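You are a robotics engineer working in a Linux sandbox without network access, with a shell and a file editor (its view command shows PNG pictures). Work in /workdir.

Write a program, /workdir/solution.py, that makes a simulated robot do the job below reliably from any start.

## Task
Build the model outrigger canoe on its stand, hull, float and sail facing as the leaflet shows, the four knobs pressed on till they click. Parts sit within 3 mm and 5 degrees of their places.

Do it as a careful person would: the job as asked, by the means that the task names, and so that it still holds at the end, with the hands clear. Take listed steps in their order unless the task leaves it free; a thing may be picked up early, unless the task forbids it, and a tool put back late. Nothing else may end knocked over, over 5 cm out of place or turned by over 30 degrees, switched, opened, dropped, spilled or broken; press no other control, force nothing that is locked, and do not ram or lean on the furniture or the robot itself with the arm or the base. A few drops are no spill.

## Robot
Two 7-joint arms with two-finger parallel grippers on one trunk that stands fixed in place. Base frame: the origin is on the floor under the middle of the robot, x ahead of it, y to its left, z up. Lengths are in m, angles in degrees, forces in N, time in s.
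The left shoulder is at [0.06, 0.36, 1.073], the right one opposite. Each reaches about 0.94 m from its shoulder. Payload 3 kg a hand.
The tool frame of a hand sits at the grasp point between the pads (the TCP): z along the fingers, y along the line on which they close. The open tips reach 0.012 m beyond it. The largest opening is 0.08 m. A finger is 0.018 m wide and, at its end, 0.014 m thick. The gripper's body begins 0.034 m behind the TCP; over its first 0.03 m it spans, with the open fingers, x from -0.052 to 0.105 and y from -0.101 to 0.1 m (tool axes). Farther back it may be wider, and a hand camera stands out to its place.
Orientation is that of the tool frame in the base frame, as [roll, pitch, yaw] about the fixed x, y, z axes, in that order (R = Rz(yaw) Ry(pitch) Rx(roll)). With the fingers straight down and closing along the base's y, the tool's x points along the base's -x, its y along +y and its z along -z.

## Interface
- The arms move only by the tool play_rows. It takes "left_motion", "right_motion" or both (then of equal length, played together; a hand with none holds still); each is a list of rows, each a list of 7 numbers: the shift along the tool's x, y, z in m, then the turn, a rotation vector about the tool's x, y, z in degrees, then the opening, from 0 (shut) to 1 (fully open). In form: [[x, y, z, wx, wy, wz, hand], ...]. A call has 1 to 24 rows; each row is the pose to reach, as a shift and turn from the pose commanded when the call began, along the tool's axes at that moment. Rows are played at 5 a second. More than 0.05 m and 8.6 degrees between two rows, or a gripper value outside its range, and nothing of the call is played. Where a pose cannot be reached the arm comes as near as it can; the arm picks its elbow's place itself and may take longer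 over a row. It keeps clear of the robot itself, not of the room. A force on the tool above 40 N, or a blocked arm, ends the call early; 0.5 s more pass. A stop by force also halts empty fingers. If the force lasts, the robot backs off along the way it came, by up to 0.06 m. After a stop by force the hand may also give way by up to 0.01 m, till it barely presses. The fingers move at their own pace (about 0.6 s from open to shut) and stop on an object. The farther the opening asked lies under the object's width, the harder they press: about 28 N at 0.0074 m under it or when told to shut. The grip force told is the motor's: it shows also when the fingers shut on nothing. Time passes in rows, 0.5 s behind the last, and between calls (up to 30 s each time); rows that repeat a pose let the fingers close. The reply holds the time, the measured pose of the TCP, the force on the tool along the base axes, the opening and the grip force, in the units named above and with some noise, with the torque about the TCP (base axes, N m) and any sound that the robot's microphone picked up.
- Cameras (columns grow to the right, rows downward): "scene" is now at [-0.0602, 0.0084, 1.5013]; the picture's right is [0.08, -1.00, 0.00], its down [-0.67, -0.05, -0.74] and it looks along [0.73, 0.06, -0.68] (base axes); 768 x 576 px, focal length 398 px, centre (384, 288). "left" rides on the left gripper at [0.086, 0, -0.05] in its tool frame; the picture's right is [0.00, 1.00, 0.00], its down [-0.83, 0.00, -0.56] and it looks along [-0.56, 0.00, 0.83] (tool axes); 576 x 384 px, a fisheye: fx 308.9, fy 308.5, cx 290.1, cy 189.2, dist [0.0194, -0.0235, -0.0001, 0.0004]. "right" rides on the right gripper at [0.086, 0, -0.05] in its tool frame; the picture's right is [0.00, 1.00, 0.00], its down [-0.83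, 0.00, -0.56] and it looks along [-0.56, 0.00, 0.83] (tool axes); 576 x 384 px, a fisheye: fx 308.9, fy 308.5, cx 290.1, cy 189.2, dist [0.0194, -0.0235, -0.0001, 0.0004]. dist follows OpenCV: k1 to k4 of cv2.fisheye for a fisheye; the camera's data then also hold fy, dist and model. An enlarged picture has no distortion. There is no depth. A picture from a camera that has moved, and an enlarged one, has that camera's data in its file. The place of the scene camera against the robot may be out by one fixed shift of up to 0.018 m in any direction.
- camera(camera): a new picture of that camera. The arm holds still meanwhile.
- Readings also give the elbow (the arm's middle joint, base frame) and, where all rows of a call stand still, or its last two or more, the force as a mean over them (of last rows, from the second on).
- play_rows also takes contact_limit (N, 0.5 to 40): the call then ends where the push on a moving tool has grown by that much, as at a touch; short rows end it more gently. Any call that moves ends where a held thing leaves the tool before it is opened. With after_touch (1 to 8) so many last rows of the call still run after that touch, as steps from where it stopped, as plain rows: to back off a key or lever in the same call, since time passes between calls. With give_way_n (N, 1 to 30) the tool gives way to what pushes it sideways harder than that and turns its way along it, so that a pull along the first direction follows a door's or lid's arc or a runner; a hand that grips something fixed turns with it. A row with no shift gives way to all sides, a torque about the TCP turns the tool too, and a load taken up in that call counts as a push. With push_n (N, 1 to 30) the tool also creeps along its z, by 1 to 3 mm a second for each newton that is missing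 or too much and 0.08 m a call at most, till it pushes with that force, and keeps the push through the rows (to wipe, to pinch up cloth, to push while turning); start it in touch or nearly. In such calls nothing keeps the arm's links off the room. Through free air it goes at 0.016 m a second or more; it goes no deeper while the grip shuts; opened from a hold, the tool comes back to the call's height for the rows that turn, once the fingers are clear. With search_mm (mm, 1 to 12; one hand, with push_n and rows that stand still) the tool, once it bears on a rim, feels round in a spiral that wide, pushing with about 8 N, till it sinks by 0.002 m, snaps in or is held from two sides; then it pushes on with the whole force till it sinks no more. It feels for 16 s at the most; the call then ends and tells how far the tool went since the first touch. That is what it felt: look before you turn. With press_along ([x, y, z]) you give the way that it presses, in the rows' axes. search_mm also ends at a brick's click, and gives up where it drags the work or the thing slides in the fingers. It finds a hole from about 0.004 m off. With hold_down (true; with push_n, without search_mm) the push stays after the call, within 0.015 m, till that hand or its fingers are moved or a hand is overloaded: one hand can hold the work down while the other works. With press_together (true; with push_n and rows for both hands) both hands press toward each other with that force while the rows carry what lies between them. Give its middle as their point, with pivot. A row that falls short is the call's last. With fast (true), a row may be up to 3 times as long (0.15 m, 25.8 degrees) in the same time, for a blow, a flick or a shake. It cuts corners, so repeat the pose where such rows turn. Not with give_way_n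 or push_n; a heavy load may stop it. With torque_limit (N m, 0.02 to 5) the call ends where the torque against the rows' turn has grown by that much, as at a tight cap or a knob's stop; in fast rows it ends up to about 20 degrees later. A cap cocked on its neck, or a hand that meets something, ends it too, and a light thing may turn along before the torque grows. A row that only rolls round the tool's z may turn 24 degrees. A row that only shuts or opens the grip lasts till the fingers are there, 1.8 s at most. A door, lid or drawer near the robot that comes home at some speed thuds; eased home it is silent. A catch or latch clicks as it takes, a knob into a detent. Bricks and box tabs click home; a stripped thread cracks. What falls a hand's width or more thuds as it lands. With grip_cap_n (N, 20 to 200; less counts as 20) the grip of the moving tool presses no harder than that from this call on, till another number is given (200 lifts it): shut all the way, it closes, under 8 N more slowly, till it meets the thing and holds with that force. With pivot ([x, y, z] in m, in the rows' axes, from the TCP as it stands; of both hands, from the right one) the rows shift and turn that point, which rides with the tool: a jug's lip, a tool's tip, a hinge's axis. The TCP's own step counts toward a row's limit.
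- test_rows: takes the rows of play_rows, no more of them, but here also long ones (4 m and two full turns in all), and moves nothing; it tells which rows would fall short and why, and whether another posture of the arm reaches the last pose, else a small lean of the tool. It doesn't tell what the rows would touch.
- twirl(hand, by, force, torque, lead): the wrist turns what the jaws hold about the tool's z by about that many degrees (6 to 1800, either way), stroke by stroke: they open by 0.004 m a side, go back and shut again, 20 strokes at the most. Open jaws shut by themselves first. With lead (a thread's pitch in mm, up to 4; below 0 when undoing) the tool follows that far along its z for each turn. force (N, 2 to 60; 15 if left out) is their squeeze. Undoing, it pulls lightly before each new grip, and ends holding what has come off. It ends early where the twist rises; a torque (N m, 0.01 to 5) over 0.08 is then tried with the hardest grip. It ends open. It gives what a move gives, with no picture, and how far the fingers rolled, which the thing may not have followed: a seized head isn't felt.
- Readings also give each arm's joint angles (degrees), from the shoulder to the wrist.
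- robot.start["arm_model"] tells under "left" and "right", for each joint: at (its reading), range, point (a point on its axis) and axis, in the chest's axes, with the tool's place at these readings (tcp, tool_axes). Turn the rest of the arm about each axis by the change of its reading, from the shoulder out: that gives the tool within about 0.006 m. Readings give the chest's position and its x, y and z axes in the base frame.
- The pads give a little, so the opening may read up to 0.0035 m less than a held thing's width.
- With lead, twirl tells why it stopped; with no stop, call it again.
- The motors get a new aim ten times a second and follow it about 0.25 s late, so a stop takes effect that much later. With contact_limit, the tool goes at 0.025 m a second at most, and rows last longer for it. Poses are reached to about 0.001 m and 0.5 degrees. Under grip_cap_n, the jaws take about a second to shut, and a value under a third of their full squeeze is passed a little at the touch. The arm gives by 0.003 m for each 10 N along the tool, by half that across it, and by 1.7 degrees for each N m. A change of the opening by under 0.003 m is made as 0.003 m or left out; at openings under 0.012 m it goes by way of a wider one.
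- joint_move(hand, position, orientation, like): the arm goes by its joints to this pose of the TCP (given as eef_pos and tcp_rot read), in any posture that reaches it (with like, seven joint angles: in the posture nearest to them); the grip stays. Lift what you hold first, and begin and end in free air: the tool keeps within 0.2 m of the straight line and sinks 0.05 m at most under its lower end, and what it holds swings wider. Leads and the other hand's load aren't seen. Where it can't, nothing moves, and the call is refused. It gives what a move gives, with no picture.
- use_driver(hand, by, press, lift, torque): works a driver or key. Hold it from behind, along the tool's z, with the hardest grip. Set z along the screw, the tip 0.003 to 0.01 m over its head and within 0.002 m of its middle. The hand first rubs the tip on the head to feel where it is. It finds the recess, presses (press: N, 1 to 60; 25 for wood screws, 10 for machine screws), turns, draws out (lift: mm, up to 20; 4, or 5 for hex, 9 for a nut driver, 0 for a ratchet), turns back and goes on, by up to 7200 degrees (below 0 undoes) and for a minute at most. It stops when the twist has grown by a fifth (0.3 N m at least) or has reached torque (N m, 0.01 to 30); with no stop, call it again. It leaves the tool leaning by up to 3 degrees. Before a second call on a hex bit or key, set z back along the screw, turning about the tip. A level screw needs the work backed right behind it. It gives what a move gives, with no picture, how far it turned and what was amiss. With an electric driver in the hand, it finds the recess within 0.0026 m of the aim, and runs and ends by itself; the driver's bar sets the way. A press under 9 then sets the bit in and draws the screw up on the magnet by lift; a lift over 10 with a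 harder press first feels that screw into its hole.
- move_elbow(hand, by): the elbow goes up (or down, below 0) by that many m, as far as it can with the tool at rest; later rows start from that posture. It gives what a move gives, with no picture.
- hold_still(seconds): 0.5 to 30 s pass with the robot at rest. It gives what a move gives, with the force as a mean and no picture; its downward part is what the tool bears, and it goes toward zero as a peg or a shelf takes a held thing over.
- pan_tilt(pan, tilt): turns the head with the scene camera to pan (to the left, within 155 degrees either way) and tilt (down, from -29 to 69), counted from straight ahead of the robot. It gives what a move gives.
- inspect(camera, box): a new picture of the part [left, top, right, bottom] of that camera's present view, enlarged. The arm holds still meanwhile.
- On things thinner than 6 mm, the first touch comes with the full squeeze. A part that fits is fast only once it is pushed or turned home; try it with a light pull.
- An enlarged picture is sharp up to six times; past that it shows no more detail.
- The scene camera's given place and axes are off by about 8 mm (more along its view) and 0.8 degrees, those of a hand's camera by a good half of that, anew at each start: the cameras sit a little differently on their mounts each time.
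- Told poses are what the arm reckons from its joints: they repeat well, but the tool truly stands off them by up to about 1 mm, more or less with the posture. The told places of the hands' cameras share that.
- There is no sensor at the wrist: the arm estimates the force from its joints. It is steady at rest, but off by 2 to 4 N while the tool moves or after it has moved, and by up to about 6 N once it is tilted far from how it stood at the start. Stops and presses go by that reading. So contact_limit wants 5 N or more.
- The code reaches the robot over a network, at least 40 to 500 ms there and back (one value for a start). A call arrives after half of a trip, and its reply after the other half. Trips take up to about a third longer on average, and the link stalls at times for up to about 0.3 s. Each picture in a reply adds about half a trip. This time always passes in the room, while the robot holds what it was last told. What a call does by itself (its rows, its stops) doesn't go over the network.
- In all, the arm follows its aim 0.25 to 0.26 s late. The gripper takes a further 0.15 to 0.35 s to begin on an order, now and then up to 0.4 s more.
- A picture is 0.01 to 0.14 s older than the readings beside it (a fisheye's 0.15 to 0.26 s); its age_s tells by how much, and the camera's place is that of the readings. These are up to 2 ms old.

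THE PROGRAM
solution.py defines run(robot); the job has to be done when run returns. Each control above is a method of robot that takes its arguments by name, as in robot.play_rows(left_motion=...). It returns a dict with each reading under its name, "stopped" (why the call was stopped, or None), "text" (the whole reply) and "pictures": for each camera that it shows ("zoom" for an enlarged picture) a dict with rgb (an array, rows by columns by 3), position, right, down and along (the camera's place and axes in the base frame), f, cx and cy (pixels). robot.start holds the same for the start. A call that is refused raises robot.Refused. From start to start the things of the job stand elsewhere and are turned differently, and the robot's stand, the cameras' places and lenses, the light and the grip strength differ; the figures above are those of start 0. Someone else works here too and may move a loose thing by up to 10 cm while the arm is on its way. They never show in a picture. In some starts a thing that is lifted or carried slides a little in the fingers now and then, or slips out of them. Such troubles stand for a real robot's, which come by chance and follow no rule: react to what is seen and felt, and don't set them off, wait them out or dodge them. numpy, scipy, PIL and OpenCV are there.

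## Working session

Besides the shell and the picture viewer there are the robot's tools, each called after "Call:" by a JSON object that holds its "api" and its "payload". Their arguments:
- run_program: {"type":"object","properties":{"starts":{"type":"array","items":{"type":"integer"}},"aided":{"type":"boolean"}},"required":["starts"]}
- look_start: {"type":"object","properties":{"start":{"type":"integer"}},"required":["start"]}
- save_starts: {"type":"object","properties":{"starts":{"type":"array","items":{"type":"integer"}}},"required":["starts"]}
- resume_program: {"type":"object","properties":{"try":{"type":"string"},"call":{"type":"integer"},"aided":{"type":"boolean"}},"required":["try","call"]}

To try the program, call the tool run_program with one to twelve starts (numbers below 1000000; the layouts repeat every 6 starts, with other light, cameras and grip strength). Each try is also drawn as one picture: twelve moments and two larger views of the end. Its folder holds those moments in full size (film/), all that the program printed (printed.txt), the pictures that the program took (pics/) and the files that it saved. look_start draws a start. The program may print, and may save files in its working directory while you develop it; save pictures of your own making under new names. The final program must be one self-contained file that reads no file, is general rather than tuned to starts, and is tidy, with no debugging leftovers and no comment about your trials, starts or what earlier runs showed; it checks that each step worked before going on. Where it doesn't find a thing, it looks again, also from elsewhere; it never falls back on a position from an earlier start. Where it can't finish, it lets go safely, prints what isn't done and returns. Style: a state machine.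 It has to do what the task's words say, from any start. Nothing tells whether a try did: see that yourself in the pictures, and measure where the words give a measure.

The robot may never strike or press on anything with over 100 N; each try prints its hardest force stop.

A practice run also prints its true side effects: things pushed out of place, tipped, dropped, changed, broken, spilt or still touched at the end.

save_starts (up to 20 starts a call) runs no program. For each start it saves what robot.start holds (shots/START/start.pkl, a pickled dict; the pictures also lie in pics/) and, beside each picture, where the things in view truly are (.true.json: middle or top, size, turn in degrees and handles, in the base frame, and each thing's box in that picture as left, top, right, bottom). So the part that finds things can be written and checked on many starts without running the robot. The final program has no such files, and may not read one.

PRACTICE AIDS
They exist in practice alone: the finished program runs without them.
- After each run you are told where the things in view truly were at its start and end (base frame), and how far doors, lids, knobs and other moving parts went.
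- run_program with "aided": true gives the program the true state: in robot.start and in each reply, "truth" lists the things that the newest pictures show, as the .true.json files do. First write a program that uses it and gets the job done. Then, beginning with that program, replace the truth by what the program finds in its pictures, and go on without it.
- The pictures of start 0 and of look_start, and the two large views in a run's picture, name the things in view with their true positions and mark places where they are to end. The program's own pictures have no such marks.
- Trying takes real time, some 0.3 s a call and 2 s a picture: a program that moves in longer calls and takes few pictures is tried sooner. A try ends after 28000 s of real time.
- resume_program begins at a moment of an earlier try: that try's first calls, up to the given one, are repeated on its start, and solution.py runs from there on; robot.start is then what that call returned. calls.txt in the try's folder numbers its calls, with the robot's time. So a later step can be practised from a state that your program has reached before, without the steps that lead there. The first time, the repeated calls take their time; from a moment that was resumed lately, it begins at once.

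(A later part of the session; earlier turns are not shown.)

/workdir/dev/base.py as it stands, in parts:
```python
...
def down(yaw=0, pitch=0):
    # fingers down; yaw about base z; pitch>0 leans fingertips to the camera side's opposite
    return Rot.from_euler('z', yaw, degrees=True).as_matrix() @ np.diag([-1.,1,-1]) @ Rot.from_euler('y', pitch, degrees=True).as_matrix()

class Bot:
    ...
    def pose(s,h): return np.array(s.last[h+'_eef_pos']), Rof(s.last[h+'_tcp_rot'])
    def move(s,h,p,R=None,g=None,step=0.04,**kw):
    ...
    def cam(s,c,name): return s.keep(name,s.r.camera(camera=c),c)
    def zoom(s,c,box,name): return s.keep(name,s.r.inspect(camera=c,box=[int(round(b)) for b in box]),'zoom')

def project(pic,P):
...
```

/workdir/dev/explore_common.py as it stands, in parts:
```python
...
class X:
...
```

View /workdir/pics/m.png

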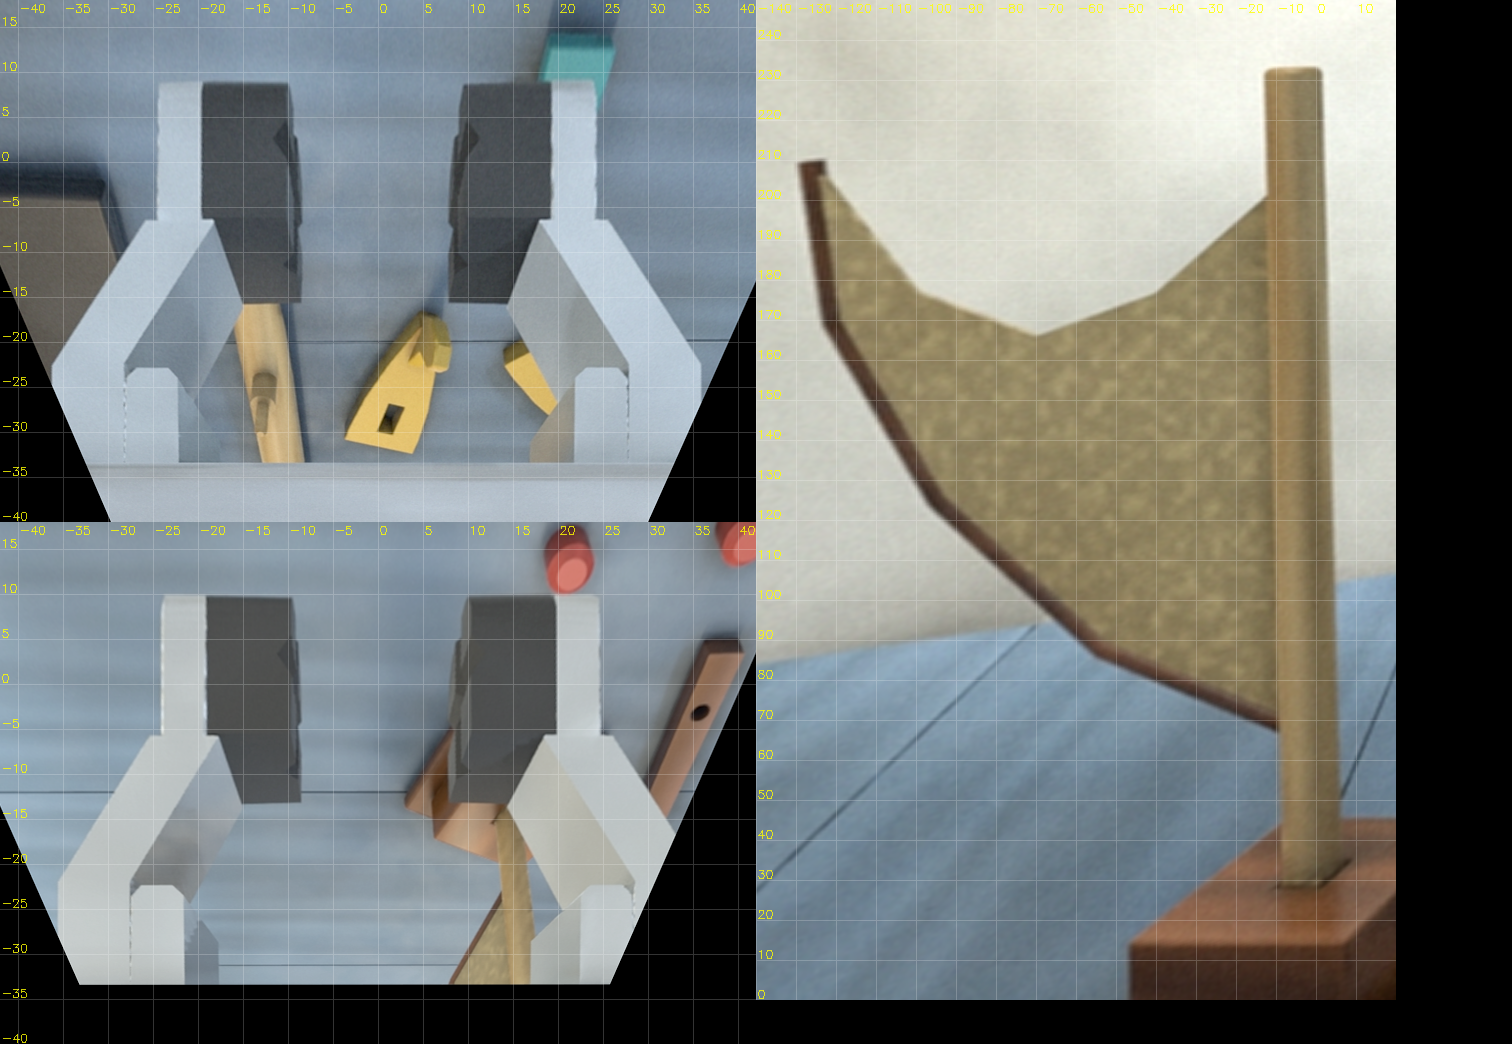

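```bash
cd /workdir; cat dev/base.py dev/kin.py dev/explore_common.py > solution.py; cat >> solution.py <<'EOF'

def run(robot):
    x=X(robot); b=x.b
    b.move('left',[0.45,0.45,1.1],down())
    b.move('right',[0.42,-0.33,1.1],down())
    b.last=robot.pan_tilt(pan=4,tilt=42)
    sc=b.cam('scene','scene')
    for n,(y0,y1) in dict(sL=(0.02,0.62),sR=(-0.42,0.18),sA=(-0.42,0.62)).items():
        uv=project(sc,[[xx,y,z] for xx in(0.55,1.05) for y in(y0,y1) for z in(0.74,0.80)])
        b.zoom('scene',[*uv.min(0),*uv.max(0)],n)
    for h in('left','right'):
        b.zoom(h,[90,225,490,384],h[0]+'_f100')
        p,R=b.pose(h); b.move(h,p,R,g=0.25)
        b.zoom(h,[160,225,420,384],h[0]+'_f25')
    if abs(robot.start['left_eef_pos'][0]-0.667)<1e-3:
        b.move('left',[0.66,0.1,0.9],down(0))
        np.set_printoptions(precision=2,suppress=True)
        for st in ([0,0,0],[0,0,0],[.0003,0,0],[.0003,0,0],[.0003,0,0],[-.0003,0,0],[-.0003,0,0],[0,.0003,0],[0,.0003,0],[0,-.0003,0],[0,0,.0003],[0,0,.0003],[0,0,.005],[0,0,.005],[0,0,-.005],[0,0,0],[0.002,0,0],[0,0,0],[-0.002,0,0]):
            p0=np.array(b.last['left_eef_pos'])
            b.last=robot.play_rows(left_motion=[[*st,0,0,0,0.25]])
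            print(np.array(st)*1e3,(np.array(b.last['left_eef_pos'])-[0.66,0.1,0.9])*1e3,b.last['left_tcp_rot'],b.last['left_ft_force'],b.last['time_s'])
        print(robot.test_rows(left_motion=[[-0.1,0,0,0,0,0,1],[-0.3,0,0,0,0,0,1]]))
EOF
```

```text
(no output)
```

Call:
{"api": "run_program", "payload": {"starts": [0,1,2,3,4,5,6,7,8,9,10,11]}}

```text
start 0: the program ran to its end; ended at 39 s after 34 calls; force stops 0; side effects: none; picture: runs/008_start0/film.png
truly, at the start (base frame, m): canoe stand middle [0.804, 0.092, 0.751], turned -93.0 degrees; canoe hull middle [0.643, 0.061, 0.772], turned -81.0 degrees; outrigger float middle [0.865, 0.28, 0.772], turned 0.0 degrees; canoe sail middle [0.852, -0.254, 0.859], turned 155.0 degrees; deck cover middle [0.826, 0.35, 0.763], turned 163.0 degrees; canoe seat middle [0.606, 0.308, 0.749], turned -85.0 degrees; cross boom middle [0.788, -0.093, 0.745], turned -10.0 degrees; deck cover middle [0.842, 0.444, 0.763], turned 35.0 degrees; canoe seat middle [0.707, 0.4, 0.749], turned -92.0 degrees; cross boom middle [0.809, -0.151, 0.745], turned 2.0 degrees; boom knob middle [0.655, -0.194, 0.747], turned 160.0 degrees; boom knob middle [0.641, -0.245, 0.747], turned 145.0 degrees; boom knob middle [0.697, -0.166, 0.747], turned 165.0 degrees; boom knob middle [0.706, -0.224, 0.747], turned 162.0 degrees; mast holder middle [0.796, -0.229, 0.756], turned 155.0 degrees; leaflet middle [1.037, 0.025, 0.873], turned -88.0 degrees
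truly, at the end (base frame, m): canoe stand middle [0.804, 0.092, 0.751], turned -93.0 degrees; canoe hull middle [0.643, 0.061, 0.772], turned -81.0 degrees; outrigger float middle [0.865, 0.28, 0.772], turned 0.0 degrees; canoe sail middle [0.852, -0.254, 0.859], turned 155.0 degrees; deck cover middle [0.826, 0.35, 0.763], turned 163.0 degrees; canoe seat middle [0.606, 0.308, 0.749], turned -85.0 degrees; cross boom middle [0.788, -0.093, 0.745], turned -10.0 degrees; deck cover middle [0.842, 0.444, 0.763], turned 35.0 degrees; canoe seat middle [0.707, 0.4, 0.749], turned -92.0 degrees; cross boom middle [0.809, -0.151, 0.745], turned 2.0 degrees; boom knob middle [0.655, -0.194, 0.747], turned 160.0 degrees; boom knob middle [0.641, -0.245, 0.747], turned 145.0 degrees; boom knob middle [0.697, -0.166, 0.747], turned 165.0 degrees; boom knob middle [0.706, -0.224, 0.747], turned 162.0 degrees; mast holder middle [0.796, -0.229, 0.756], turned 155.0 degrees; leaflet middle [1.037, 0.025, 0.873], turned -88.0 degrees
left -> [0.45 0.45 1.1 ] got [0.4494 0.4497 1.0997] [-179.9, 0.1, 180.0] None [2.0, -0.4, 0.2] 0.0801 2.7 []
right -> [ 0.42 -0.33  1.1 ] got [ 0.4193 -0.3302  1.1   ] [179.9, 0.1, -180.0] None [1.7, 0.3, -1.3] 0.0801 4.1 []
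left -> [0.4501 0.4493 1.0999] got [0.45   0.4492 1.0999] [-180.0, 0.0, 180.0] None [1.2, -0.2, 0.3] 0.0203 10.9 []
right -> [ 0.4197 -0.33    1.1004] got [ 0.4197 -0.33    1.1004] [180.0, 0.0, -179.9] None [1.5, -0.4, -1.3] 0.0195 13.8 []
left -> [0.66 0.1  0.9 ] got [0.6601 0.1015 0.9009] [-180.0, 0.0, 180.0] None [1.3, -1.2, 0.2] 0.0203 18.5 []
[0. 0. 0.] [0.  0.8 0.6] [-180.0, 0.0, 180.0] [1.4, -0.6, 0.1] 20.2
[0. 0. 0.] [0.  0.8 0.5] [-180.0, 0.0, 180.0] [1.4, -0.7, 0.0] 21.3
[0.3 0.  0. ] [0.  0.8 0.6] [-180.0, 0.0, 180.0] [1.5, -0.7, 0.1] 22.3
[0.3 0.  0. ] [0.  0.8 0.6] [-180.0, 0.0, 180.0] [1.5, -0.7, 0.0] 23.3
[0.3 0.  0. ] [-0.7  0.7  0.3] [-180.0, 0.0, 180.0] [1.0, -0.6, -0.3] 24.3
[-0.3  0.   0. ] [-0.7  0.7  0.3] [-180.0, 0.0, 180.0] [1.0, -0.7, -0.3] 25.4
[-0.3  0.   0. ] [0.3 0.9 0.7] [-180.0, 0.0, 180.0] [0.8, -0.8, 0.2] 26.4
[0.  0.3 0. ] [0.3 0.9 0.6] [-180.0, 0.0, 180.0] [0.8, -0.8, 0.2] 27.4
[0.  0.3 0. ] [0.3 0.9 0.6] [-180.0, 0.0, 180.0] [0.7, -0.8, 0.1] 28.4
[ 0.  -0.3  0. ] [0.3 0.9 0.6] [-180.0, 0.0, 180.0] [0.7, -0.8, 0.2] 29.4
[0.  0.  0.3] [ 0.2  0.8 -0.5] [-180.0, 0.0, 180.0] [1.1, -0.7, 0.7] 30.5
[0.  0.  0.3] [ 0.2  0.8 -0.5] [-180.0, 0.0, 180.0] [1.1, -0.8, 0.7] 31.5
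[0. 0. 5.] [ 0.1  0.8 -5.5] [-180.0, 0.0, 180.0] [1.3, -0.2, 1.5] 32.5
[0. 0. 5.] [ -0.4   1.3 -10.2] [-180.0, 0.0, 180.0] [1.4, -0.7, 0.0] 33.5
[ 0.  0. -5.] [-0.5  1.  -5.1] [-180.0, 0.0, 180.0] [0.7, -1.1, -1.7] 34.5
[0. 0. 0.] [-0.5  1.  -5.4] [-180.0, 0.0, 180.0] [0.7, -1.1, -1.8] 35.6
[2. 0. 0.] [-2.8  0.9 -5.5] [-180.0, 0.0, 180.0] [1.3, -0.9, -1.0] 36.6
[0. 0. 0.] [-2.6  0.9 -5.5] [-180.0, 0.0, 180.0] [1.3, -0.8, -0.9] 37.6
[-2.  0.  0.] [-0.4  1.1 -5.7] [-180.0, 0.0, 180.0] [1.3, -0.7, -0.1] 38.6
{'stopped': None, 'text': 'left hand would fall short: row 2 (row 2: the arm is stretched; short by 0.136 m and 0.0 degrees; no clear posture reaches the last pose from here)', 'left hand would fall short': 'row 2 (row 2: the arm is stretched; short by 0.136 m and 0.0 degrees; no clear posture reaches the last pose from here)', 'pictures': {}}

start 1: the program ran to its end; ended at 10 s after 13 calls; force stops 0; side effects: none; picture: runs/008_start1/film.png
truly, at the start (base frame, m): canoe stand middle [0.829, 0.074, 0.751], turned -77.0 degrees; canoe hull middle [0.624, 0.056, 0.772], turned -91.0 degrees; outrigger float middle [0.812, 0.268, 0.772], turned -1.0 degrees; canoe sail middle [0.85, -0.276, 0.859], turned 153.0 degrees; deck cover middle [0.874, 0.346, 0.763], turned -153.0 degrees; canoe seat middle [0.78, 0.332, 0.749], turned -109.0 degrees; cross boom middle [0.802, -0.104, 0.745], turned -8.0 degrees; deck cover middle [0.804, 0.46, 0.763], turned 37.0 degrees; canoe seat middle [0.63, 0.388, 0.749], turned -99.0 degrees; cross boom middle [0.805, -0.15, 0.745], turned 2.0 degrees; boom knob middle [0.598, -0.184, 0.747], turned 168.0 degrees; boom knob middle [0.681, -0.155, 0.747], turned 169.0 degrees; boom knob middle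 [0.636, -0.168, 0.747], turned 179.0 degrees; boom knob middle [0.667, -0.217, 0.747], turned 169.0 degrees; mast holder middle [0.796, -0.249, 0.756], turned 153.0 degrees
truly, at the end (base frame, m): canoe stand middle [0.829, 0.074, 0.751], turned -77.0 degrees; canoe hull middle [0.624, 0.056, 0.772], turned -91.0 degrees; outrigger float middle [0.812, 0.268, 0.772], turned -1.0 degrees; canoe sail middle [0.85, -0.276, 0.859], turned 153.0 degrees; deck cover middle [0.874, 0.346, 0.763], turned -153.0 degrees; canoe seat middle [0.78, 0.332, 0.749], turned -109.0 degrees; cross boom middle [0.802, -0.104, 0.745], turned -8.0 degrees; deck cover middle [0.804, 0.46, 0.763], turned 37.0 degrees; canoe seat middle [0.63, 0.388, 0.749], turned -99.0 degrees; cross boom middle [0.805, -0.15, 0.745], turned 2.0 degrees; boom knob middle [0.598, -0.184, 0.747], turned 168.0 degrees; boom knob middle [0.681, -0.155, 0.747], turned 169.0 degrees; boom knob middle [0.636, -0.168, 0.747], turned 179.0 degrees; boom knob middle [0.667, -0.217, 0.747], turned 169.0 degrees
left -> [0.45 0.45 1.1 ] got [0.4495 0.4506 1.0998] [-179.8, 0.0, -180.0] None [-0.7, -3.3, 0.4] 0.0801 2.4 []
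right -> [ 0.42 -0.33  1.1 ] got [ 0.4197 -0.3298  1.0998] [-180.0, 0.1, 180.0] None [1.6, -0.3, -0.6] 0.0801 3.8 []
left -> [0.4498 0.4504 1.1003] got [0.4498 0.4504 1.1003] [-180.0, 0.0, 180.0] None [-0.5, 0.4, -0.1] 0.0196 8.1 []
right -> [ 0.42   -0.3298  1.0999] got [ 0.42   -0.3298  1.0999] [-180.0, 0.0, 180.0] None [1.3, -0.4, -0.7] 0.0202 10.2 []

start 2: the program ran to its end; ended at 12 s after 13 calls; force stops 0; side effects: none; picture: runs/008_start2/film.png
truly, at the start (base frame, m): canoe stand middle [0.812, 0.076, 0.751], turned -86.0 degrees; canoe hull middle [0.673, 0.027, 0.772], turned -91.0 degrees; outrigger float middle [0.95, 0.273, 0.772], turned 5.0 degrees; canoe sail middle [0.861, -0.255, 0.859], turned 171.0 degrees; deck cover middle [0.785, 0.361, 0.763], turned 176.0 degrees; canoe seat middle [0.649, 0.298, 0.749], turned -108.0 degrees; cross boom middle [0.805, -0.115, 0.745], turned -2.0 degrees; deck cover middle [0.894, 0.451, 0.763], turned 29.0 degrees; canoe seat middle [0.66, 0.367, 0.749], turned -65.0 degrees; cross boom middle [0.828, -0.168, 0.745], turned 6.0 degrees; boom knob middle [0.623, -0.209, 0.747], turned -152.0 degrees; boom knob middle [0.708, -0.278, 0.747], turned -169.0 degrees; boom knob middle [0.613, -0.061, 0.747], turned -162.0 degrees; boom knob middle [0.672, -0.231, 0.747], turned 158.0 degrees
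truly, at the end (base frame, m): canoe stand middle [0.812, 0.076, 0.751], turned -86.0 degrees; canoe hull middle [0.673, 0.027, 0.772], turned -91.0 degrees; outrigger float middle [0.95, 0.273, 0.772], turned 5.0 degrees; canoe sail middle [0.861, -0.255, 0.859], turned 171.0 degrees; deck cover middle [0.785, 0.361, 0.763], turned 176.0 degrees; canoe seat middle [0.649, 0.298, 0.749], turned -108.0 degrees; cross boom middle [0.805, -0.115, 0.745], turned -2.0 degrees; deck cover middle [0.894, 0.451, 0.763], turned 29.0 degrees; canoe seat middle [0.66, 0.367, 0.749], turned -65.0 degrees; cross boom middle [0.828, -0.168, 0.745], turned 6.0 degrees; boom knob middle [0.623, -0.209, 0.747], turned -152.0 degrees; boom knob middle [0.708, -0.278, 0.747], turned -169.0 degrees; boom knob middle [0.613, -0.061, 0.747], turned -162.0 degrees; boom knob middle [0.672, -0.231, 0.747], turned 158.0 degrees
left -> [0.45 0.45 1.1 ] got [0.4507 0.4491 1.0995] [-180.0, -0.1, 180.0] None [-0.2, 1.5, -0.5] 0.0801 3.1 []
right -> [ 0.42 -0.33  1.1 ] got [ 0.4198 -0.3298  1.0993] [179.9, 0.2, 180.0] None [0.5, -1.0, -0.9] 0.0801 4.4 []
left -> [0.4506 0.4491 1.0995] got [0.4498 0.4501 1.0995] [-180.0, -0.1, 180.0] None [1.2, 1.6, -0.6] 0.0203 9.8 []
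right -> [ 0.4203 -0.3301  1.0997] got [ 0.4202 -0.33    1.0997] [-180.0, 0.0, -180.0] None [0.7, -0.6, -0.4] 0.0199 11.9 []

start 3: the program ran to its end; ended at 15 s after 13 calls; force stops 0; side effects: none; picture: runs/008_start3/film.png
truly, at the start (base frame, m): canoe stand middle [0.808, 0.098, 0.751], turned -98.0 degrees; canoe hull middle [0.662, 0.077, 0.772], turned -91.0 degrees; outrigger float middle [0.843, 0.269, 0.772], turned -2.0 degrees; canoe sail middle [0.89, -0.255, 0.859], turned 152.0 degrees; deck cover middle [0.823, 0.354, 0.763], turned -171.0 degrees; canoe seat middle [0.615, 0.337, 0.749], turned -80.0 degrees; cross boom middle [0.871, -0.083, 0.745], turned 0.0 degrees; deck cover middle [0.722, 0.469, 0.763], turned 18.0 degrees; canoe seat middle [0.825, 0.443, 0.749], turned -130.0 degrees; cross boom middle [0.795, -0.152, 0.745], turned 1.0 degrees; boom knob middle [0.579, -0.171, 0.747], turned -155.0 degrees; boom knob middle [0.742, -0.294, 0.747], turned -170.0 degrees; boom knob middle [0.722, -0.078, 0.747], turned -142.0 degrees; boom knob middle [0.675, -0.149, 0.747], turned 158.0 degrees; mast holder middle [0.836, -0.227, 0.756], turned 152.0 degrees
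truly, at the end (base frame, m): canoe stand middle [0.808, 0.098, 0.751], turned -98.0 degrees; canoe hull middle [0.662, 0.077, 0.772], turned -91.0 degrees; outrigger float middle [0.843, 0.269, 0.772], turned -2.0 degrees; canoe sail middle [0.89, -0.255, 0.859], turned 152.0 degrees; deck cover middle [0.823, 0.354, 0.763], turned -171.0 degrees; canoe seat middle [0.615, 0.337, 0.749], turned -80.0 degrees; cross boom middle [0.871, -0.083, 0.745], turned 0.0 degrees; deck cover middle [0.722, 0.469, 0.763], turned 18.0 degrees; canoe seat middle [0.825, 0.443, 0.749], turned -130.0 degrees; cross boom middle [0.795, -0.152, 0.745], turned 1.0 degrees; boom knob middle [0.579, -0.171, 0.747], turned -155.0 degrees; boom knob middle [0.742, -0.294, 0.747], turned -170.0 degrees; boom knob middle [0.722, -0.078, 0.747], turned -142.0 degrees; boom knob middle [0.675, -0.149, 0.747], turned 158.0 degrees
left -> [0.45 0.45 1.1 ] got [0.4505 0.4499 1.1004] [180.0, 0.0, 179.9] None [0.1, -0.6, 1.5] 0.0799 3.0 []
right -> [ 0.42 -0.33  1.1 ] got [ 0.4214 -0.3292  1.0995] [-180.0, -0.1, 180.0] None [0.6, -0.5, -1.1] 0.0799 5.3 []
left -> [0.4507 0.4497 1.1   ] got [0.4496 0.4495 1.0998] [180.0, 0.0, 179.9] None [0.7, 0.2, 1.6] 0.02 11.4 []
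right -> [ 0.4214 -0.3293  1.0996] got [ 0.4205 -0.3303  1.0997] [-180.0, 0.0, 180.0] None [1.0, -0.4, -0.8] 0.02 14.7 []

start 4: the program ran to its end; ended at 15 s after 13 calls; force stops 0; side effects: none; picture: runs/008_start4/film.png
truly, at the start (base frame, m): canoe stand middle [0.8, 0.099, 0.751], turned -92.0 degrees; canoe hull middle [0.635, 0.071, 0.772], turned -97.0 degrees; outrigger float middle [0.833, 0.268, 0.772], turned -4.0 degrees; canoe sail middle [0.87, -0.212, 0.859], turned -153.0 degrees; deck cover middle [0.925, 0.349, 0.763], turned 180.0 degrees; canoe seat middle [0.824, 0.335, 0.749], turned -54.0 degrees; cross boom middle [0.776, -0.07, 0.745], turned 0.0 degrees; deck cover middle [0.827, 0.451, 0.763], turned -20.0 degrees; canoe seat middle [0.707, 0.359, 0.749], turned -120.0 degrees; cross boom middle [0.808, -0.151, 0.745], turned 0.0 degrees; boom knob middle [0.677, -0.199, 0.747], turned -176.0 degrees; boom knob middle [0.669, -0.166, 0.747], turned 175.0 degrees; boom knob middle [0.733, -0.107, 0.747], turned -155.0 degrees; boom knob middle [0.618, -0.224, 0.747], turned -153.0 degrees; mast holder middle [0.815, -0.24, 0.756], turned -153.0 degrees
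truly, at the end (base frame, m): canoe stand middle [0.8, 0.099, 0.751], turned -92.0 degrees; canoe hull middle [0.635, 0.071, 0.772], turned -97.0 degrees; outrigger float middle [0.833, 0.268, 0.772], turned -4.0 degrees; canoe sail middle [0.87, -0.212, 0.859], turned -153.0 degrees; deck cover middle [0.925, 0.349, 0.763], turned 180.0 degrees; canoe seat middle [0.824, 0.335, 0.749], turned -54.0 degrees; cross boom middle [0.776, -0.07, 0.745], turned 0.0 degrees; deck cover middle [0.827, 0.451, 0.763], turned -20.0 degrees; canoe seat middle [0.707, 0.359, 0.749], turned -120.0 degrees; cross boom middle [0.808, -0.151, 0.745], turned 0.0 degrees; boom knob middle [0.677, -0.199, 0.747], turned -176.0 degrees; boom knob middle [0.669, -0.166, 0.747], turned 175.0 degrees; boom knob middle [0.733, -0.107, 0.747], turned -155.0 degrees; boom knob middle [0.618, -0.224, 0.747], turned -153.0 degrees
left -> [0.45 0.45 1.1 ] got [0.4494 0.4501 1.0995] [-179.8, 0.1, 179.9] None [0.6, 0.7, -0.4] 0.08 1.9 []
right -> [ 0.42 -0.33  1.1 ] got [ 0.4203 -0.3298  1.0996] [-180.0, 0.2, 179.9] None [0.7, 0.9, -0.2] 0.08 3.4 []
left -> [0.4493 0.4502 1.0995] got [0.4493 0.4502 1.0995] [-180.0, 0.0, 180.0] None [0.5, 0.0, 0.0] 0.0198 10.8 []
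right -> [ 0.42   -0.3297  1.0999] got [ 0.42   -0.3297  1.0998] [179.9, 0.0, 179.9] None [0.2, 0.9, -0.5] 0.0198 14.3 []

start 5: the program ran to its end; ended at 12 s after 13 calls; force stops 0; side effects: none; picture: runs/008_start5/film.png
truly, at the start (base frame, m): canoe stand middle [0.806, 0.091, 0.751], turned -96.0 degrees; canoe hull middle [0.654, 0.05, 0.772], turned -95.0 degrees; outrigger float middle [0.806, 0.269, 0.772], turned 2.0 degrees; canoe sail middle [0.859, -0.279, 0.859], turned -175.0 degrees; deck cover middle [0.792, 0.344, 0.763], turned 170.0 degrees; canoe seat middle [0.631, 0.345, 0.749], turned -79.0 degrees; cross boom middle [0.801, -0.088, 0.745], turned 0.0 degrees; deck cover middle [0.804, 0.452, 0.763], turned 34.0 degrees; canoe seat middle [0.668, 0.4, 0.749], turned -81.0 degrees; cross boom middle [0.855, -0.143, 0.745], turned 6.0 degrees; boom knob middle [0.755, -0.181, 0.747], turned -156.0 degrees; boom knob middle [0.629, -0.207, 0.747], turned 170.0 degrees; boom knob middle [0.807, -0.208, 0.747], turned -161.0 degrees; boom knob middle [0.673, -0.229, 0.747], turned 167.0 degrees; mast holder middle [0.798, -0.285, 0.756], turned -175.0 degrees
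truly, at the end (base frame, m): canoe stand middle [0.806, 0.091, 0.751], turned -96.0 degrees; canoe hull middle [0.654, 0.05, 0.772], turned -95.0 degrees; outrigger float middle [0.806, 0.269, 0.772], turned 2.0 degrees; canoe sail middle [0.859, -0.279, 0.859], turned -175.0 degrees; deck cover middle [0.792, 0.344, 0.763], turned 170.0 degrees; canoe seat middle [0.631, 0.345, 0.749], turned -79.0 degrees; cross boom middle [0.801, -0.088, 0.745], turned 0.0 degrees; deck cover middle [0.804, 0.452, 0.763], turned 34.0 degrees; canoe seat middle [0.668, 0.4, 0.749], turned -81.0 degrees; cross boom middle [0.855, -0.143, 0.745], turned 6.0 degrees; boom knob middle [0.755, -0.181, 0.747], turned -156.0 degrees; boom knob middle [0.629, -0.207, 0.747], turned 170.0 degrees; boom knob middle [0.807, -0.208, 0.747], turned -161.0 degrees; boom knob middle [0.673, -0.229, 0.747], turned 167.0 degrees
left -> [0.45 0.45 1.1 ] got [0.4496 0.4502 1.1002] [-179.8, 0.0, 179.9] None [-1.8, 0.0, 0.4] 0.08 2.5 []
right -> [ 0.42 -0.33  1.1 ] got [ 0.4199 -0.3295  1.0996] [179.9, 0.1, -180.0] None [0.2, -2.1, -0.7] 0.08 4.0 []
left -> [0.4505 0.4501 1.1   ] got [0.4505 0.4501 1.1001] [180.0, 0.0, 180.0] None [-2.6, 1.3, -1.4] 0.0198 9.3 []
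right -> [ 0.4199 -0.3295  1.0999] got [ 0.4199 -0.3295  1.0999] [180.0, 0.0, -180.0] None [-0.2, -2.7, -1.1] 0.0203 12.1 []

start 6: the program ran to its end; ended at 15 s after 13 calls; force stops 0; side effects: none; picture: runs/008_start6/film.png
truly, at the start (base frame, m): canoe stand middle [0.804, 0.091, 0.751], turned -93.0 degrees; canoe hull middle [0.643, 0.061, 0.772], turned -81.0 degrees; outrigger float middle [0.865, 0.279, 0.772], turned 0.0 degrees; canoe sail middle [0.852, -0.254, 0.859], turned 155.0 degrees; deck cover middle [0.826, 0.349, 0.763], turned 163.0 degrees; canoe seat middle [0.606, 0.308, 0.749], turned -85.0 degrees; cross boom middle [0.788, -0.094, 0.745], turned -10.0 degrees; deck cover middle [0.842, 0.443, 0.763], turned 35.0 degrees; canoe seat middle [0.707, 0.399, 0.749], turned -92.0 degrees; cross boom middle [0.809, -0.151, 0.745], turned 2.0 degrees; boom knob middle [0.655, -0.194, 0.747], turned 160.0 degrees; boom knob middle [0.641, -0.245, 0.747], turned 145.0 degrees; boom knob middle [0.697, -0.166, 0.747], turned 165.0 degrees; boom knob middle [0.706, -0.224, 0.747], turned 162.0 degrees; mast holder middle [0.796, -0.229, 0.756], turned 155.0 degrees
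truly, at the end (base frame, m): canoe stand middle [0.804, 0.091, 0.751], turned -93.0 degrees; canoe hull middle [0.643, 0.061, 0.772], turned -81.0 degrees; outrigger float middle [0.865, 0.279, 0.772], turned 0.0 degrees; canoe sail middle [0.852, -0.254, 0.859], turned 155.0 degrees; deck cover middle [0.826, 0.349, 0.763], turned 163.0 degrees; canoe seat middle [0.606, 0.308, 0.749], turned -85.0 degrees; cross boom middle [0.788, -0.094, 0.745], turned -10.0 degrees; deck cover middle [0.842, 0.443, 0.763], turned 35.0 degrees; canoe seat middle [0.707, 0.399, 0.749], turned -92.0 degrees; cross boom middle [0.809, -0.151, 0.745], turned 2.0 degrees; boom knob middle [0.655, -0.194, 0.747], turned 160.0 degrees; boom knob middle [0.641, -0.245, 0.747], turned 145.0 degrees; boom knob middle [0.697, -0.166, 0.747], turned 165.0 degrees; boom knob middle [0.706, -0.224, 0.747], turned 162.0 degrees
left -> [0.45 0.45 1.1 ] got [0.4497 0.4513 1.0994] [-179.9, 0.0, 180.0] None [0.6, -0.3, -0.2] 0.0799 2.4 []
right -> [ 0.42 -0.33  1.1 ] got [ 0.4209 -0.3302  1.1   ] [180.0, -0.1, 179.9] None [1.1, 0.3, -1.0] 0.0799 5.1 []
left -> [0.4497 0.4501 1.1002] got [0.4497 0.4501 1.1002] [180.0, 0.0, 180.0] None [0.0, -0.4, -0.3] 0.0205 10.8 []
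right -> [ 0.421  -0.3303  1.1001] got [ 0.4201 -0.3303  1.1003] [180.0, -0.1, 179.9] None [1.6, 0.2, -0.3] 0.0198 14.3 []

start 7: the program ran to its end; ended at 13 s after 13 calls; force stops 0; side effects: none; picture: runs/008_start7/film.png
truly, at the start (base frame, m): canoe stand middle [0.829, 0.074, 0.751], turned -77.0 degrees; canoe hull middle [0.624, 0.056, 0.772], turned -91.0 degrees; outrigger float middle [0.813, 0.268, 0.772], turned -1.0 degrees; canoe sail middle [0.85, -0.277, 0.859], turned 153.0 degrees; deck cover middle [0.874, 0.345, 0.763], turned -153.0 degrees; canoe seat middle [0.78, 0.332, 0.749], turned -109.0 degrees; cross boom middle [0.802, -0.105, 0.745], turned -8.0 degrees; deck cover middle [0.804, 0.46, 0.763], turned 37.0 degrees; canoe seat middle [0.63, 0.388, 0.749], turned -99.0 degrees; cross boom middle [0.805, -0.15, 0.745], turned 2.0 degrees; boom knob middle [0.598, -0.184, 0.747], turned 168.0 degrees; boom knob middle [0.681, -0.155, 0.747], turned 169.0 degrees; boom knob middle [0.636, -0.168, 0.747], turned 179.0 degrees; boom knob middle [0.667, -0.217, 0.747], turned 169.0 degrees; mast holder middle [0.796, -0.249, 0.756], turned 153.0 degrees
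truly, at the end (base frame, m): canoe stand middle [0.829, 0.074, 0.751], turned -77.0 degrees; canoe hull middle [0.624, 0.056, 0.772], turned -91.0 degrees; outrigger float middle [0.813, 0.268, 0.772], turned -1.0 degrees; canoe sail middle [0.85, -0.277, 0.859], turned 153.0 degrees; deck cover middle [0.874, 0.345, 0.763], turned -153.0 degrees; canoe seat middle [0.78, 0.332, 0.749], turned -109.0 degrees; cross boom middle [0.802, -0.105, 0.745], turned -8.0 degrees; deck cover middle [0.804, 0.46, 0.763], turned 37.0 degrees; canoe seat middle [0.63, 0.388, 0.749], turned -99.0 degrees; cross boom middle [0.805, -0.15, 0.745], turned 2.0 degrees; boom knob middle [0.598, -0.184, 0.747], turned 168.0 degrees; boom knob middle [0.681, -0.155, 0.747], turned 169.0 degrees; boom knob middle [0.636, -0.168, 0.747], turned 179.0 degrees; boom knob middle [0.667, -0.217, 0.747], turned 169.0 degrees
left -> [0.45 0.45 1.1 ] got [0.4499 0.451  1.1003] [-179.8, 0.0, 179.9] None [0.8, 0.1, 0.9] 0.0799 2.5 []
right -> [ 0.42 -0.33  1.1 ] got [ 0.4198 -0.3298  1.0998] [-180.0, 0.1, 180.0] None [1.0, 0.0, -0.7] 0.0799 4.3 []
left -> [0.45   0.4504 1.1006] got [0.45   0.4504 1.1006] [180.0, 0.0, 179.9] None [0.9, 0.7, 1.1] 0.0197 10.0 []
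right -> [ 0.42   -0.3299  1.0996] got [ 0.4201 -0.3299  1.0996] [-180.0, 0.0, 180.0] None [0.6, 0.2, -0.2] 0.0205 12.5 []

start 8: the program ran to its end; ended at 13 s after 13 calls; force stops 0; side effects: none; picture: runs/008_start8/film.png
truly, at the start (base frame, m): canoe stand middle [0.812, 0.076, 0.751], turned -86.0 degrees; canoe hull middle [0.673, 0.027, 0.772], turned -91.0 degrees; outrigger float middle [0.95, 0.273, 0.772], turned 5.0 degrees; canoe sail middle [0.861, -0.256, 0.859], turned 171.0 degrees; deck cover middle [0.785, 0.361, 0.763], turned 176.0 degrees; canoe seat middle [0.65, 0.298, 0.749], turned -108.0 degrees; cross boom middle [0.805, -0.115, 0.745], turned -2.0 degrees; deck cover middle [0.894, 0.451, 0.763], turned 29.0 degrees; canoe seat middle [0.66, 0.367, 0.749], turned -65.0 degrees; cross boom middle [0.828, -0.168, 0.745], turned 6.0 degrees; boom knob middle [0.622, -0.21, 0.747], turned -152.0 degrees; boom knob middle [0.708, -0.278, 0.747], turned -169.0 degrees; boom knob middle [0.613, -0.061, 0.747], turned -162.0 degrees; boom knob middle [0.672, -0.232, 0.747], turned 158.0 degrees; mast holder middle [0.8, -0.246, 0.756], turned 171.0 degrees
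truly, at the end (base frame, m): canoe stand middle [0.812, 0.076, 0.751], turned -86.0 degrees; canoe hull middle [0.673, 0.027, 0.772], turned -91.0 degrees; outrigger float middle [0.95, 0.273, 0.772], turned 5.0 degrees; canoe sail middle [0.861, -0.256, 0.859], turned 171.0 degrees; deck cover middle [0.785, 0.361, 0.763], turned 176.0 degrees; canoe seat middle [0.65, 0.298, 0.749], turned -108.0 degrees; cross boom middle [0.805, -0.115, 0.745], turned -2.0 degrees; deck cover middle [0.894, 0.451, 0.763], turned 29.0 degrees; canoe seat middle [0.66, 0.367, 0.749], turned -65.0 degrees; cross boom middle [0.828, -0.168, 0.745], turned 6.0 degrees; boom knob middle [0.622, -0.21, 0.747], turned -152.0 degrees; boom knob middle [0.708, -0.278, 0.747], turned -169.0 degrees; boom knob middle [0.613, -0.061, 0.747], turned -162.0 degrees; boom knob middle [0.672, -0.232, 0.747], turned 158.0 degrees
left -> [0.45 0.45 1.1 ] got [0.4492 0.4505 1.0998] [-179.9, 0.0, 179.9] None [0.0, -0.7, 1.7] 0.08 2.3 []
right -> [ 0.42 -0.33  1.1 ] got [ 0.4195 -0.33    1.0998] [179.9, 0.1, 180.0] None [0.7, 1.7, -0.4] 0.08 3.7 []
left -> [0.4497 0.45   1.1   ] got [0.4497 0.45   1.1   ] [179.9, 0.0, 179.9] None [0.0, -0.1, -0.2] 0.0198 9.9 []
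right -> [ 0.4198 -0.3297  1.0998] got [ 0.4198 -0.3297  1.0998] [-180.0, 0.0, 180.0] None [-0.6, 0.5, -1.0] 0.02 12.7 []

start 9: the program ran to its end; ended at 10 s after 13 calls; force stops 0; side effects: none; picture: runs/008_start9/film.png
truly, at the start (base frame, m): canoe stand middle [0.808, 0.098, 0.751], turned -98.0 degrees; canoe hull middle [0.662, 0.077, 0.772], turned -91.0 degrees; outrigger float middle [0.843, 0.27, 0.772], turned -2.0 degrees; canoe sail middle [0.89, -0.255, 0.859], turned 152.0 degrees; deck cover middle [0.823, 0.354, 0.763], turned -171.0 degrees; canoe seat middle [0.615, 0.337, 0.749], turned -80.0 degrees; cross boom middle [0.871, -0.082, 0.745], turned 0.0 degrees; deck cover middle [0.722, 0.469, 0.763], turned 18.0 degrees; canoe seat middle [0.825, 0.444, 0.749], turned -130.0 degrees; cross boom middle [0.795, -0.151, 0.745], turned 1.0 degrees; boom knob middle [0.579, -0.17, 0.747], turned -155.0 degrees; boom knob middle [0.742, -0.293, 0.747], turned -170.0 degrees; boom knob middle [0.722, -0.078, 0.747], turned -142.0 degrees; boom knob middle [0.675, -0.148, 0.747], turned 158.0 degrees
truly, at the end (base frame, m): canoe stand middle [0.808, 0.098, 0.751], turned -98.0 degrees; canoe hull middle [0.662, 0.077, 0.772], turned -91.0 degrees; outrigger float middle [0.843, 0.27, 0.772], turned -2.0 degrees; canoe sail middle [0.89, -0.255, 0.859], turned 152.0 degrees; deck cover middle [0.823, 0.354, 0.763], turned -171.0 degrees; canoe seat middle [0.615, 0.337, 0.749], turned -80.0 degrees; cross boom middle [0.871, -0.082, 0.745], turned 0.0 degrees; deck cover middle [0.722, 0.469, 0.763], turned 18.0 degrees; canoe seat middle [0.825, 0.444, 0.749], turned -130.0 degrees; cross boom middle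 [0.795, -0.151, 0.745], turned 1.0 degrees; boom knob middle [0.579, -0.17, 0.747], turned -155.0 degrees; boom knob middle [0.742, -0.293, 0.747], turned -170.0 degrees; boom knob middle [0.722, -0.078, 0.747], turned -142.0 degrees; boom knob middle [0.675, -0.148, 0.747], turned 158.0 degrees
left -> [0.45 0.45 1.1 ] got [0.4492 0.4497 1.0994] [-179.9, 0.1, -180.0] None [0.4, -0.8, 0.7] 0.0801 2.2 []
right -> [ 0.42 -0.33  1.1 ] got [ 0.4196 -0.3298  1.0999] [-180.0, 0.2, 180.0] None [0.2, 1.2, -1.3] 0.0801 3.4 []
left -> [0.4501 0.4502 1.0998] got [0.45   0.4502 1.0998] [180.0, 0.0, -180.0] None [-0.5, 1.1, -0.5] 0.0197 7.6 []
right -> [ 0.4197 -0.3297  1.1   ] got [ 0.4197 -0.3297  1.1   ] [-180.0, 0.0, -180.0] None [0.8, 0.9, -2.1] 0.0202 9.5 []

start 10: the program ran to its end; ended at 12 s after 13 calls; force stops 0; side effects: none; picture: runs/008_start10/film.png
truly, at the start (base frame, m): canoe stand middle [0.8, 0.099, 0.751], turned -91.0 degrees; canoe hull middle [0.635, 0.071, 0.772], turned -97.0 degrees; outrigger float middle [0.833, 0.268, 0.772], turned -4.0 degrees; canoe sail middle [0.87, -0.212, 0.859], turned -153.0 degrees; deck cover middle [0.925, 0.349, 0.763], turned 180.0 degrees; canoe seat middle [0.824, 0.335, 0.749], turned -54.0 degrees; cross boom middle [0.776, -0.069, 0.745], turned 0.0 degrees; deck cover middle [0.827, 0.451, 0.763], turned -20.0 degrees; canoe seat middle [0.706, 0.36, 0.749], turned -120.0 degrees; cross boom middle [0.808, -0.15, 0.745], turned 0.0 degrees; boom knob middle [0.677, -0.199, 0.747], turned -176.0 degrees; boom knob middle [0.67, -0.166, 0.747], turned 175.0 degrees; boom knob middle [0.733, -0.107, 0.747], turned -155.0 degrees; boom knob middle [0.618, -0.224, 0.747],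 turned -153.0 degrees
truly, at the end (base frame, m): canoe stand middle [0.8, 0.099, 0.751], turned -91.0 degrees; canoe hull middle [0.635, 0.071, 0.772], turned -97.0 degrees; outrigger float middle [0.833, 0.268, 0.772], turned -4.0 degrees; canoe sail middle [0.87, -0.212, 0.859], turned -153.0 degrees; deck cover middle [0.925, 0.349, 0.763], turned 180.0 degrees; canoe seat middle [0.824, 0.335, 0.749], turned -54.0 degrees; cross boom middle [0.776, -0.069, 0.745], turned 0.0 degrees; deck cover middle [0.827, 0.451, 0.763], turned -20.0 degrees; canoe seat middle [0.706, 0.36, 0.749], turned -120.0 degrees; cross boom middle [0.808, -0.15, 0.745], turned 0.0 degrees; boom knob middle [0.677, -0.199, 0.747], turned -176.0 degrees; boom knob middle [0.67, -0.166, 0.747], turned 175.0 degrees; boom knob middle [0.733, -0.107, 0.747], turned -155.0 degrees; boom knob middle [0.618, -0.224, 0.747], turned -153.0 degrees
left -> [0.45 0.45 1.1 ] got [0.4499 0.45   1.1002] [-179.9, 0.0, 179.9] None [0.7, -2.4, -0.5] 0.08 2.4 []
right -> [ 0.42 -0.33  1.1 ] got [ 0.4209 -0.3297  1.1006] [180.0, 0.0, -180.0] None [0.4, 0.9, 0.0] 0.08 4.4 []
left -> [0.45   0.4499 1.1   ] got [0.45   0.4499 1.1   ] [180.0, 0.0, 180.0] None [0.2, -2.5, 0.0] 0.0198 9.4 []
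right -> [ 0.4204 -0.3297  1.1003] got [ 0.4204 -0.3297  1.1003] [180.0, 0.0, -180.0] None [0.1, 0.2, -0.3] 0.0198 12.3 []

start 11: the program ran to its end; ended at 13 s after 13 calls; force stops 0; side effects: none; picture: runs/008_start11/film.png
truly, at the start (base frame, m): canoe stand middle [0.806, 0.091, 0.751], turned -95.0 degrees; canoe hull middle [0.654, 0.05, 0.772], turned -95.0 degrees; outrigger float middle [0.806, 0.269, 0.772], turned 2.0 degrees; canoe sail middle [0.859, -0.279, 0.859], turned -175.0 degrees; deck cover middle [0.791, 0.345, 0.763], turned 170.0 degrees; canoe seat middle [0.631, 0.345, 0.749], turned -79.0 degrees; cross boom middle [0.801, -0.088, 0.745], turned 0.0 degrees; deck cover middle [0.804, 0.453, 0.763], turned 34.0 degrees; canoe seat middle [0.668, 0.4, 0.749], turned -81.0 degrees; cross boom middle [0.855, -0.143, 0.745], turned 6.0 degrees; boom knob middle [0.755, -0.181, 0.747], turned -156.0 degrees; boom knob middle [0.629, -0.207, 0.747], turned 170.0 degrees; boom knob middle [0.807, -0.208, 0.747], turned -161.0 degrees; boom knob middle [0.673, -0.229, 0.747], turned 167.0 degrees; mast holder middle [0.798, -0.284, 0.756], turned -175.0 degrees
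truly, at the end (base frame, m): canoe stand middle [0.806, 0.091, 0.751], turned -95.0 degrees; canoe hull middle [0.654, 0.05, 0.772], turned -95.0 degrees; outrigger float middle [0.806, 0.269, 0.772], turned 2.0 degrees; canoe sail middle [0.859, -0.279, 0.859], turned -175.0 degrees; deck cover middle [0.791, 0.345, 0.763], turned 170.0 degrees; canoe seat middle [0.631, 0.345, 0.749], turned -79.0 degrees; cross boom middle [0.801, -0.088, 0.745], turned 0.0 degrees; deck cover middle [0.804, 0.453, 0.763], turned 34.0 degrees; canoe seat middle [0.668, 0.4, 0.749], turned -81.0 degrees; cross boom middle [0.855, -0.143, 0.745], turned 6.0 degrees; boom knob middle [0.755, -0.181, 0.747], turned -156.0 degrees; boom knob middle [0.629, -0.207, 0.747], turned 170.0 degrees; boom knob middle [0.807, -0.208, 0.747], turned -161.0 degrees; boom knob middle [0.673, -0.229, 0.747], turned 167.0 degrees
left -> [0.45 0.45 1.1 ] got [0.4493 0.4503 1.1003] [-179.9, 0.1, 179.9] None [0.9, -0.4, -0.9] 0.08 2.2 []
right -> [ 0.42 -0.33  1.1 ] got [ 0.4199 -0.3302  1.0998] [-180.0, 0.1, 179.9] None [1.1, -0.5, -0.7] 0.08 3.8 []
left -> [0.4501 0.45   1.1002] got [0.4501 0.45   1.1001] [180.0, 0.0, 180.0] None [-0.1, 0.2, -1.0] 0.0197 10.1 []
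right -> [ 0.4199 -0.3303  1.0999] got [ 0.4199 -0.3303  1.0999] [-180.0, 0.0, 180.0] None [-0.2, -0.5, -1.3] 0.02 12.8 []
```

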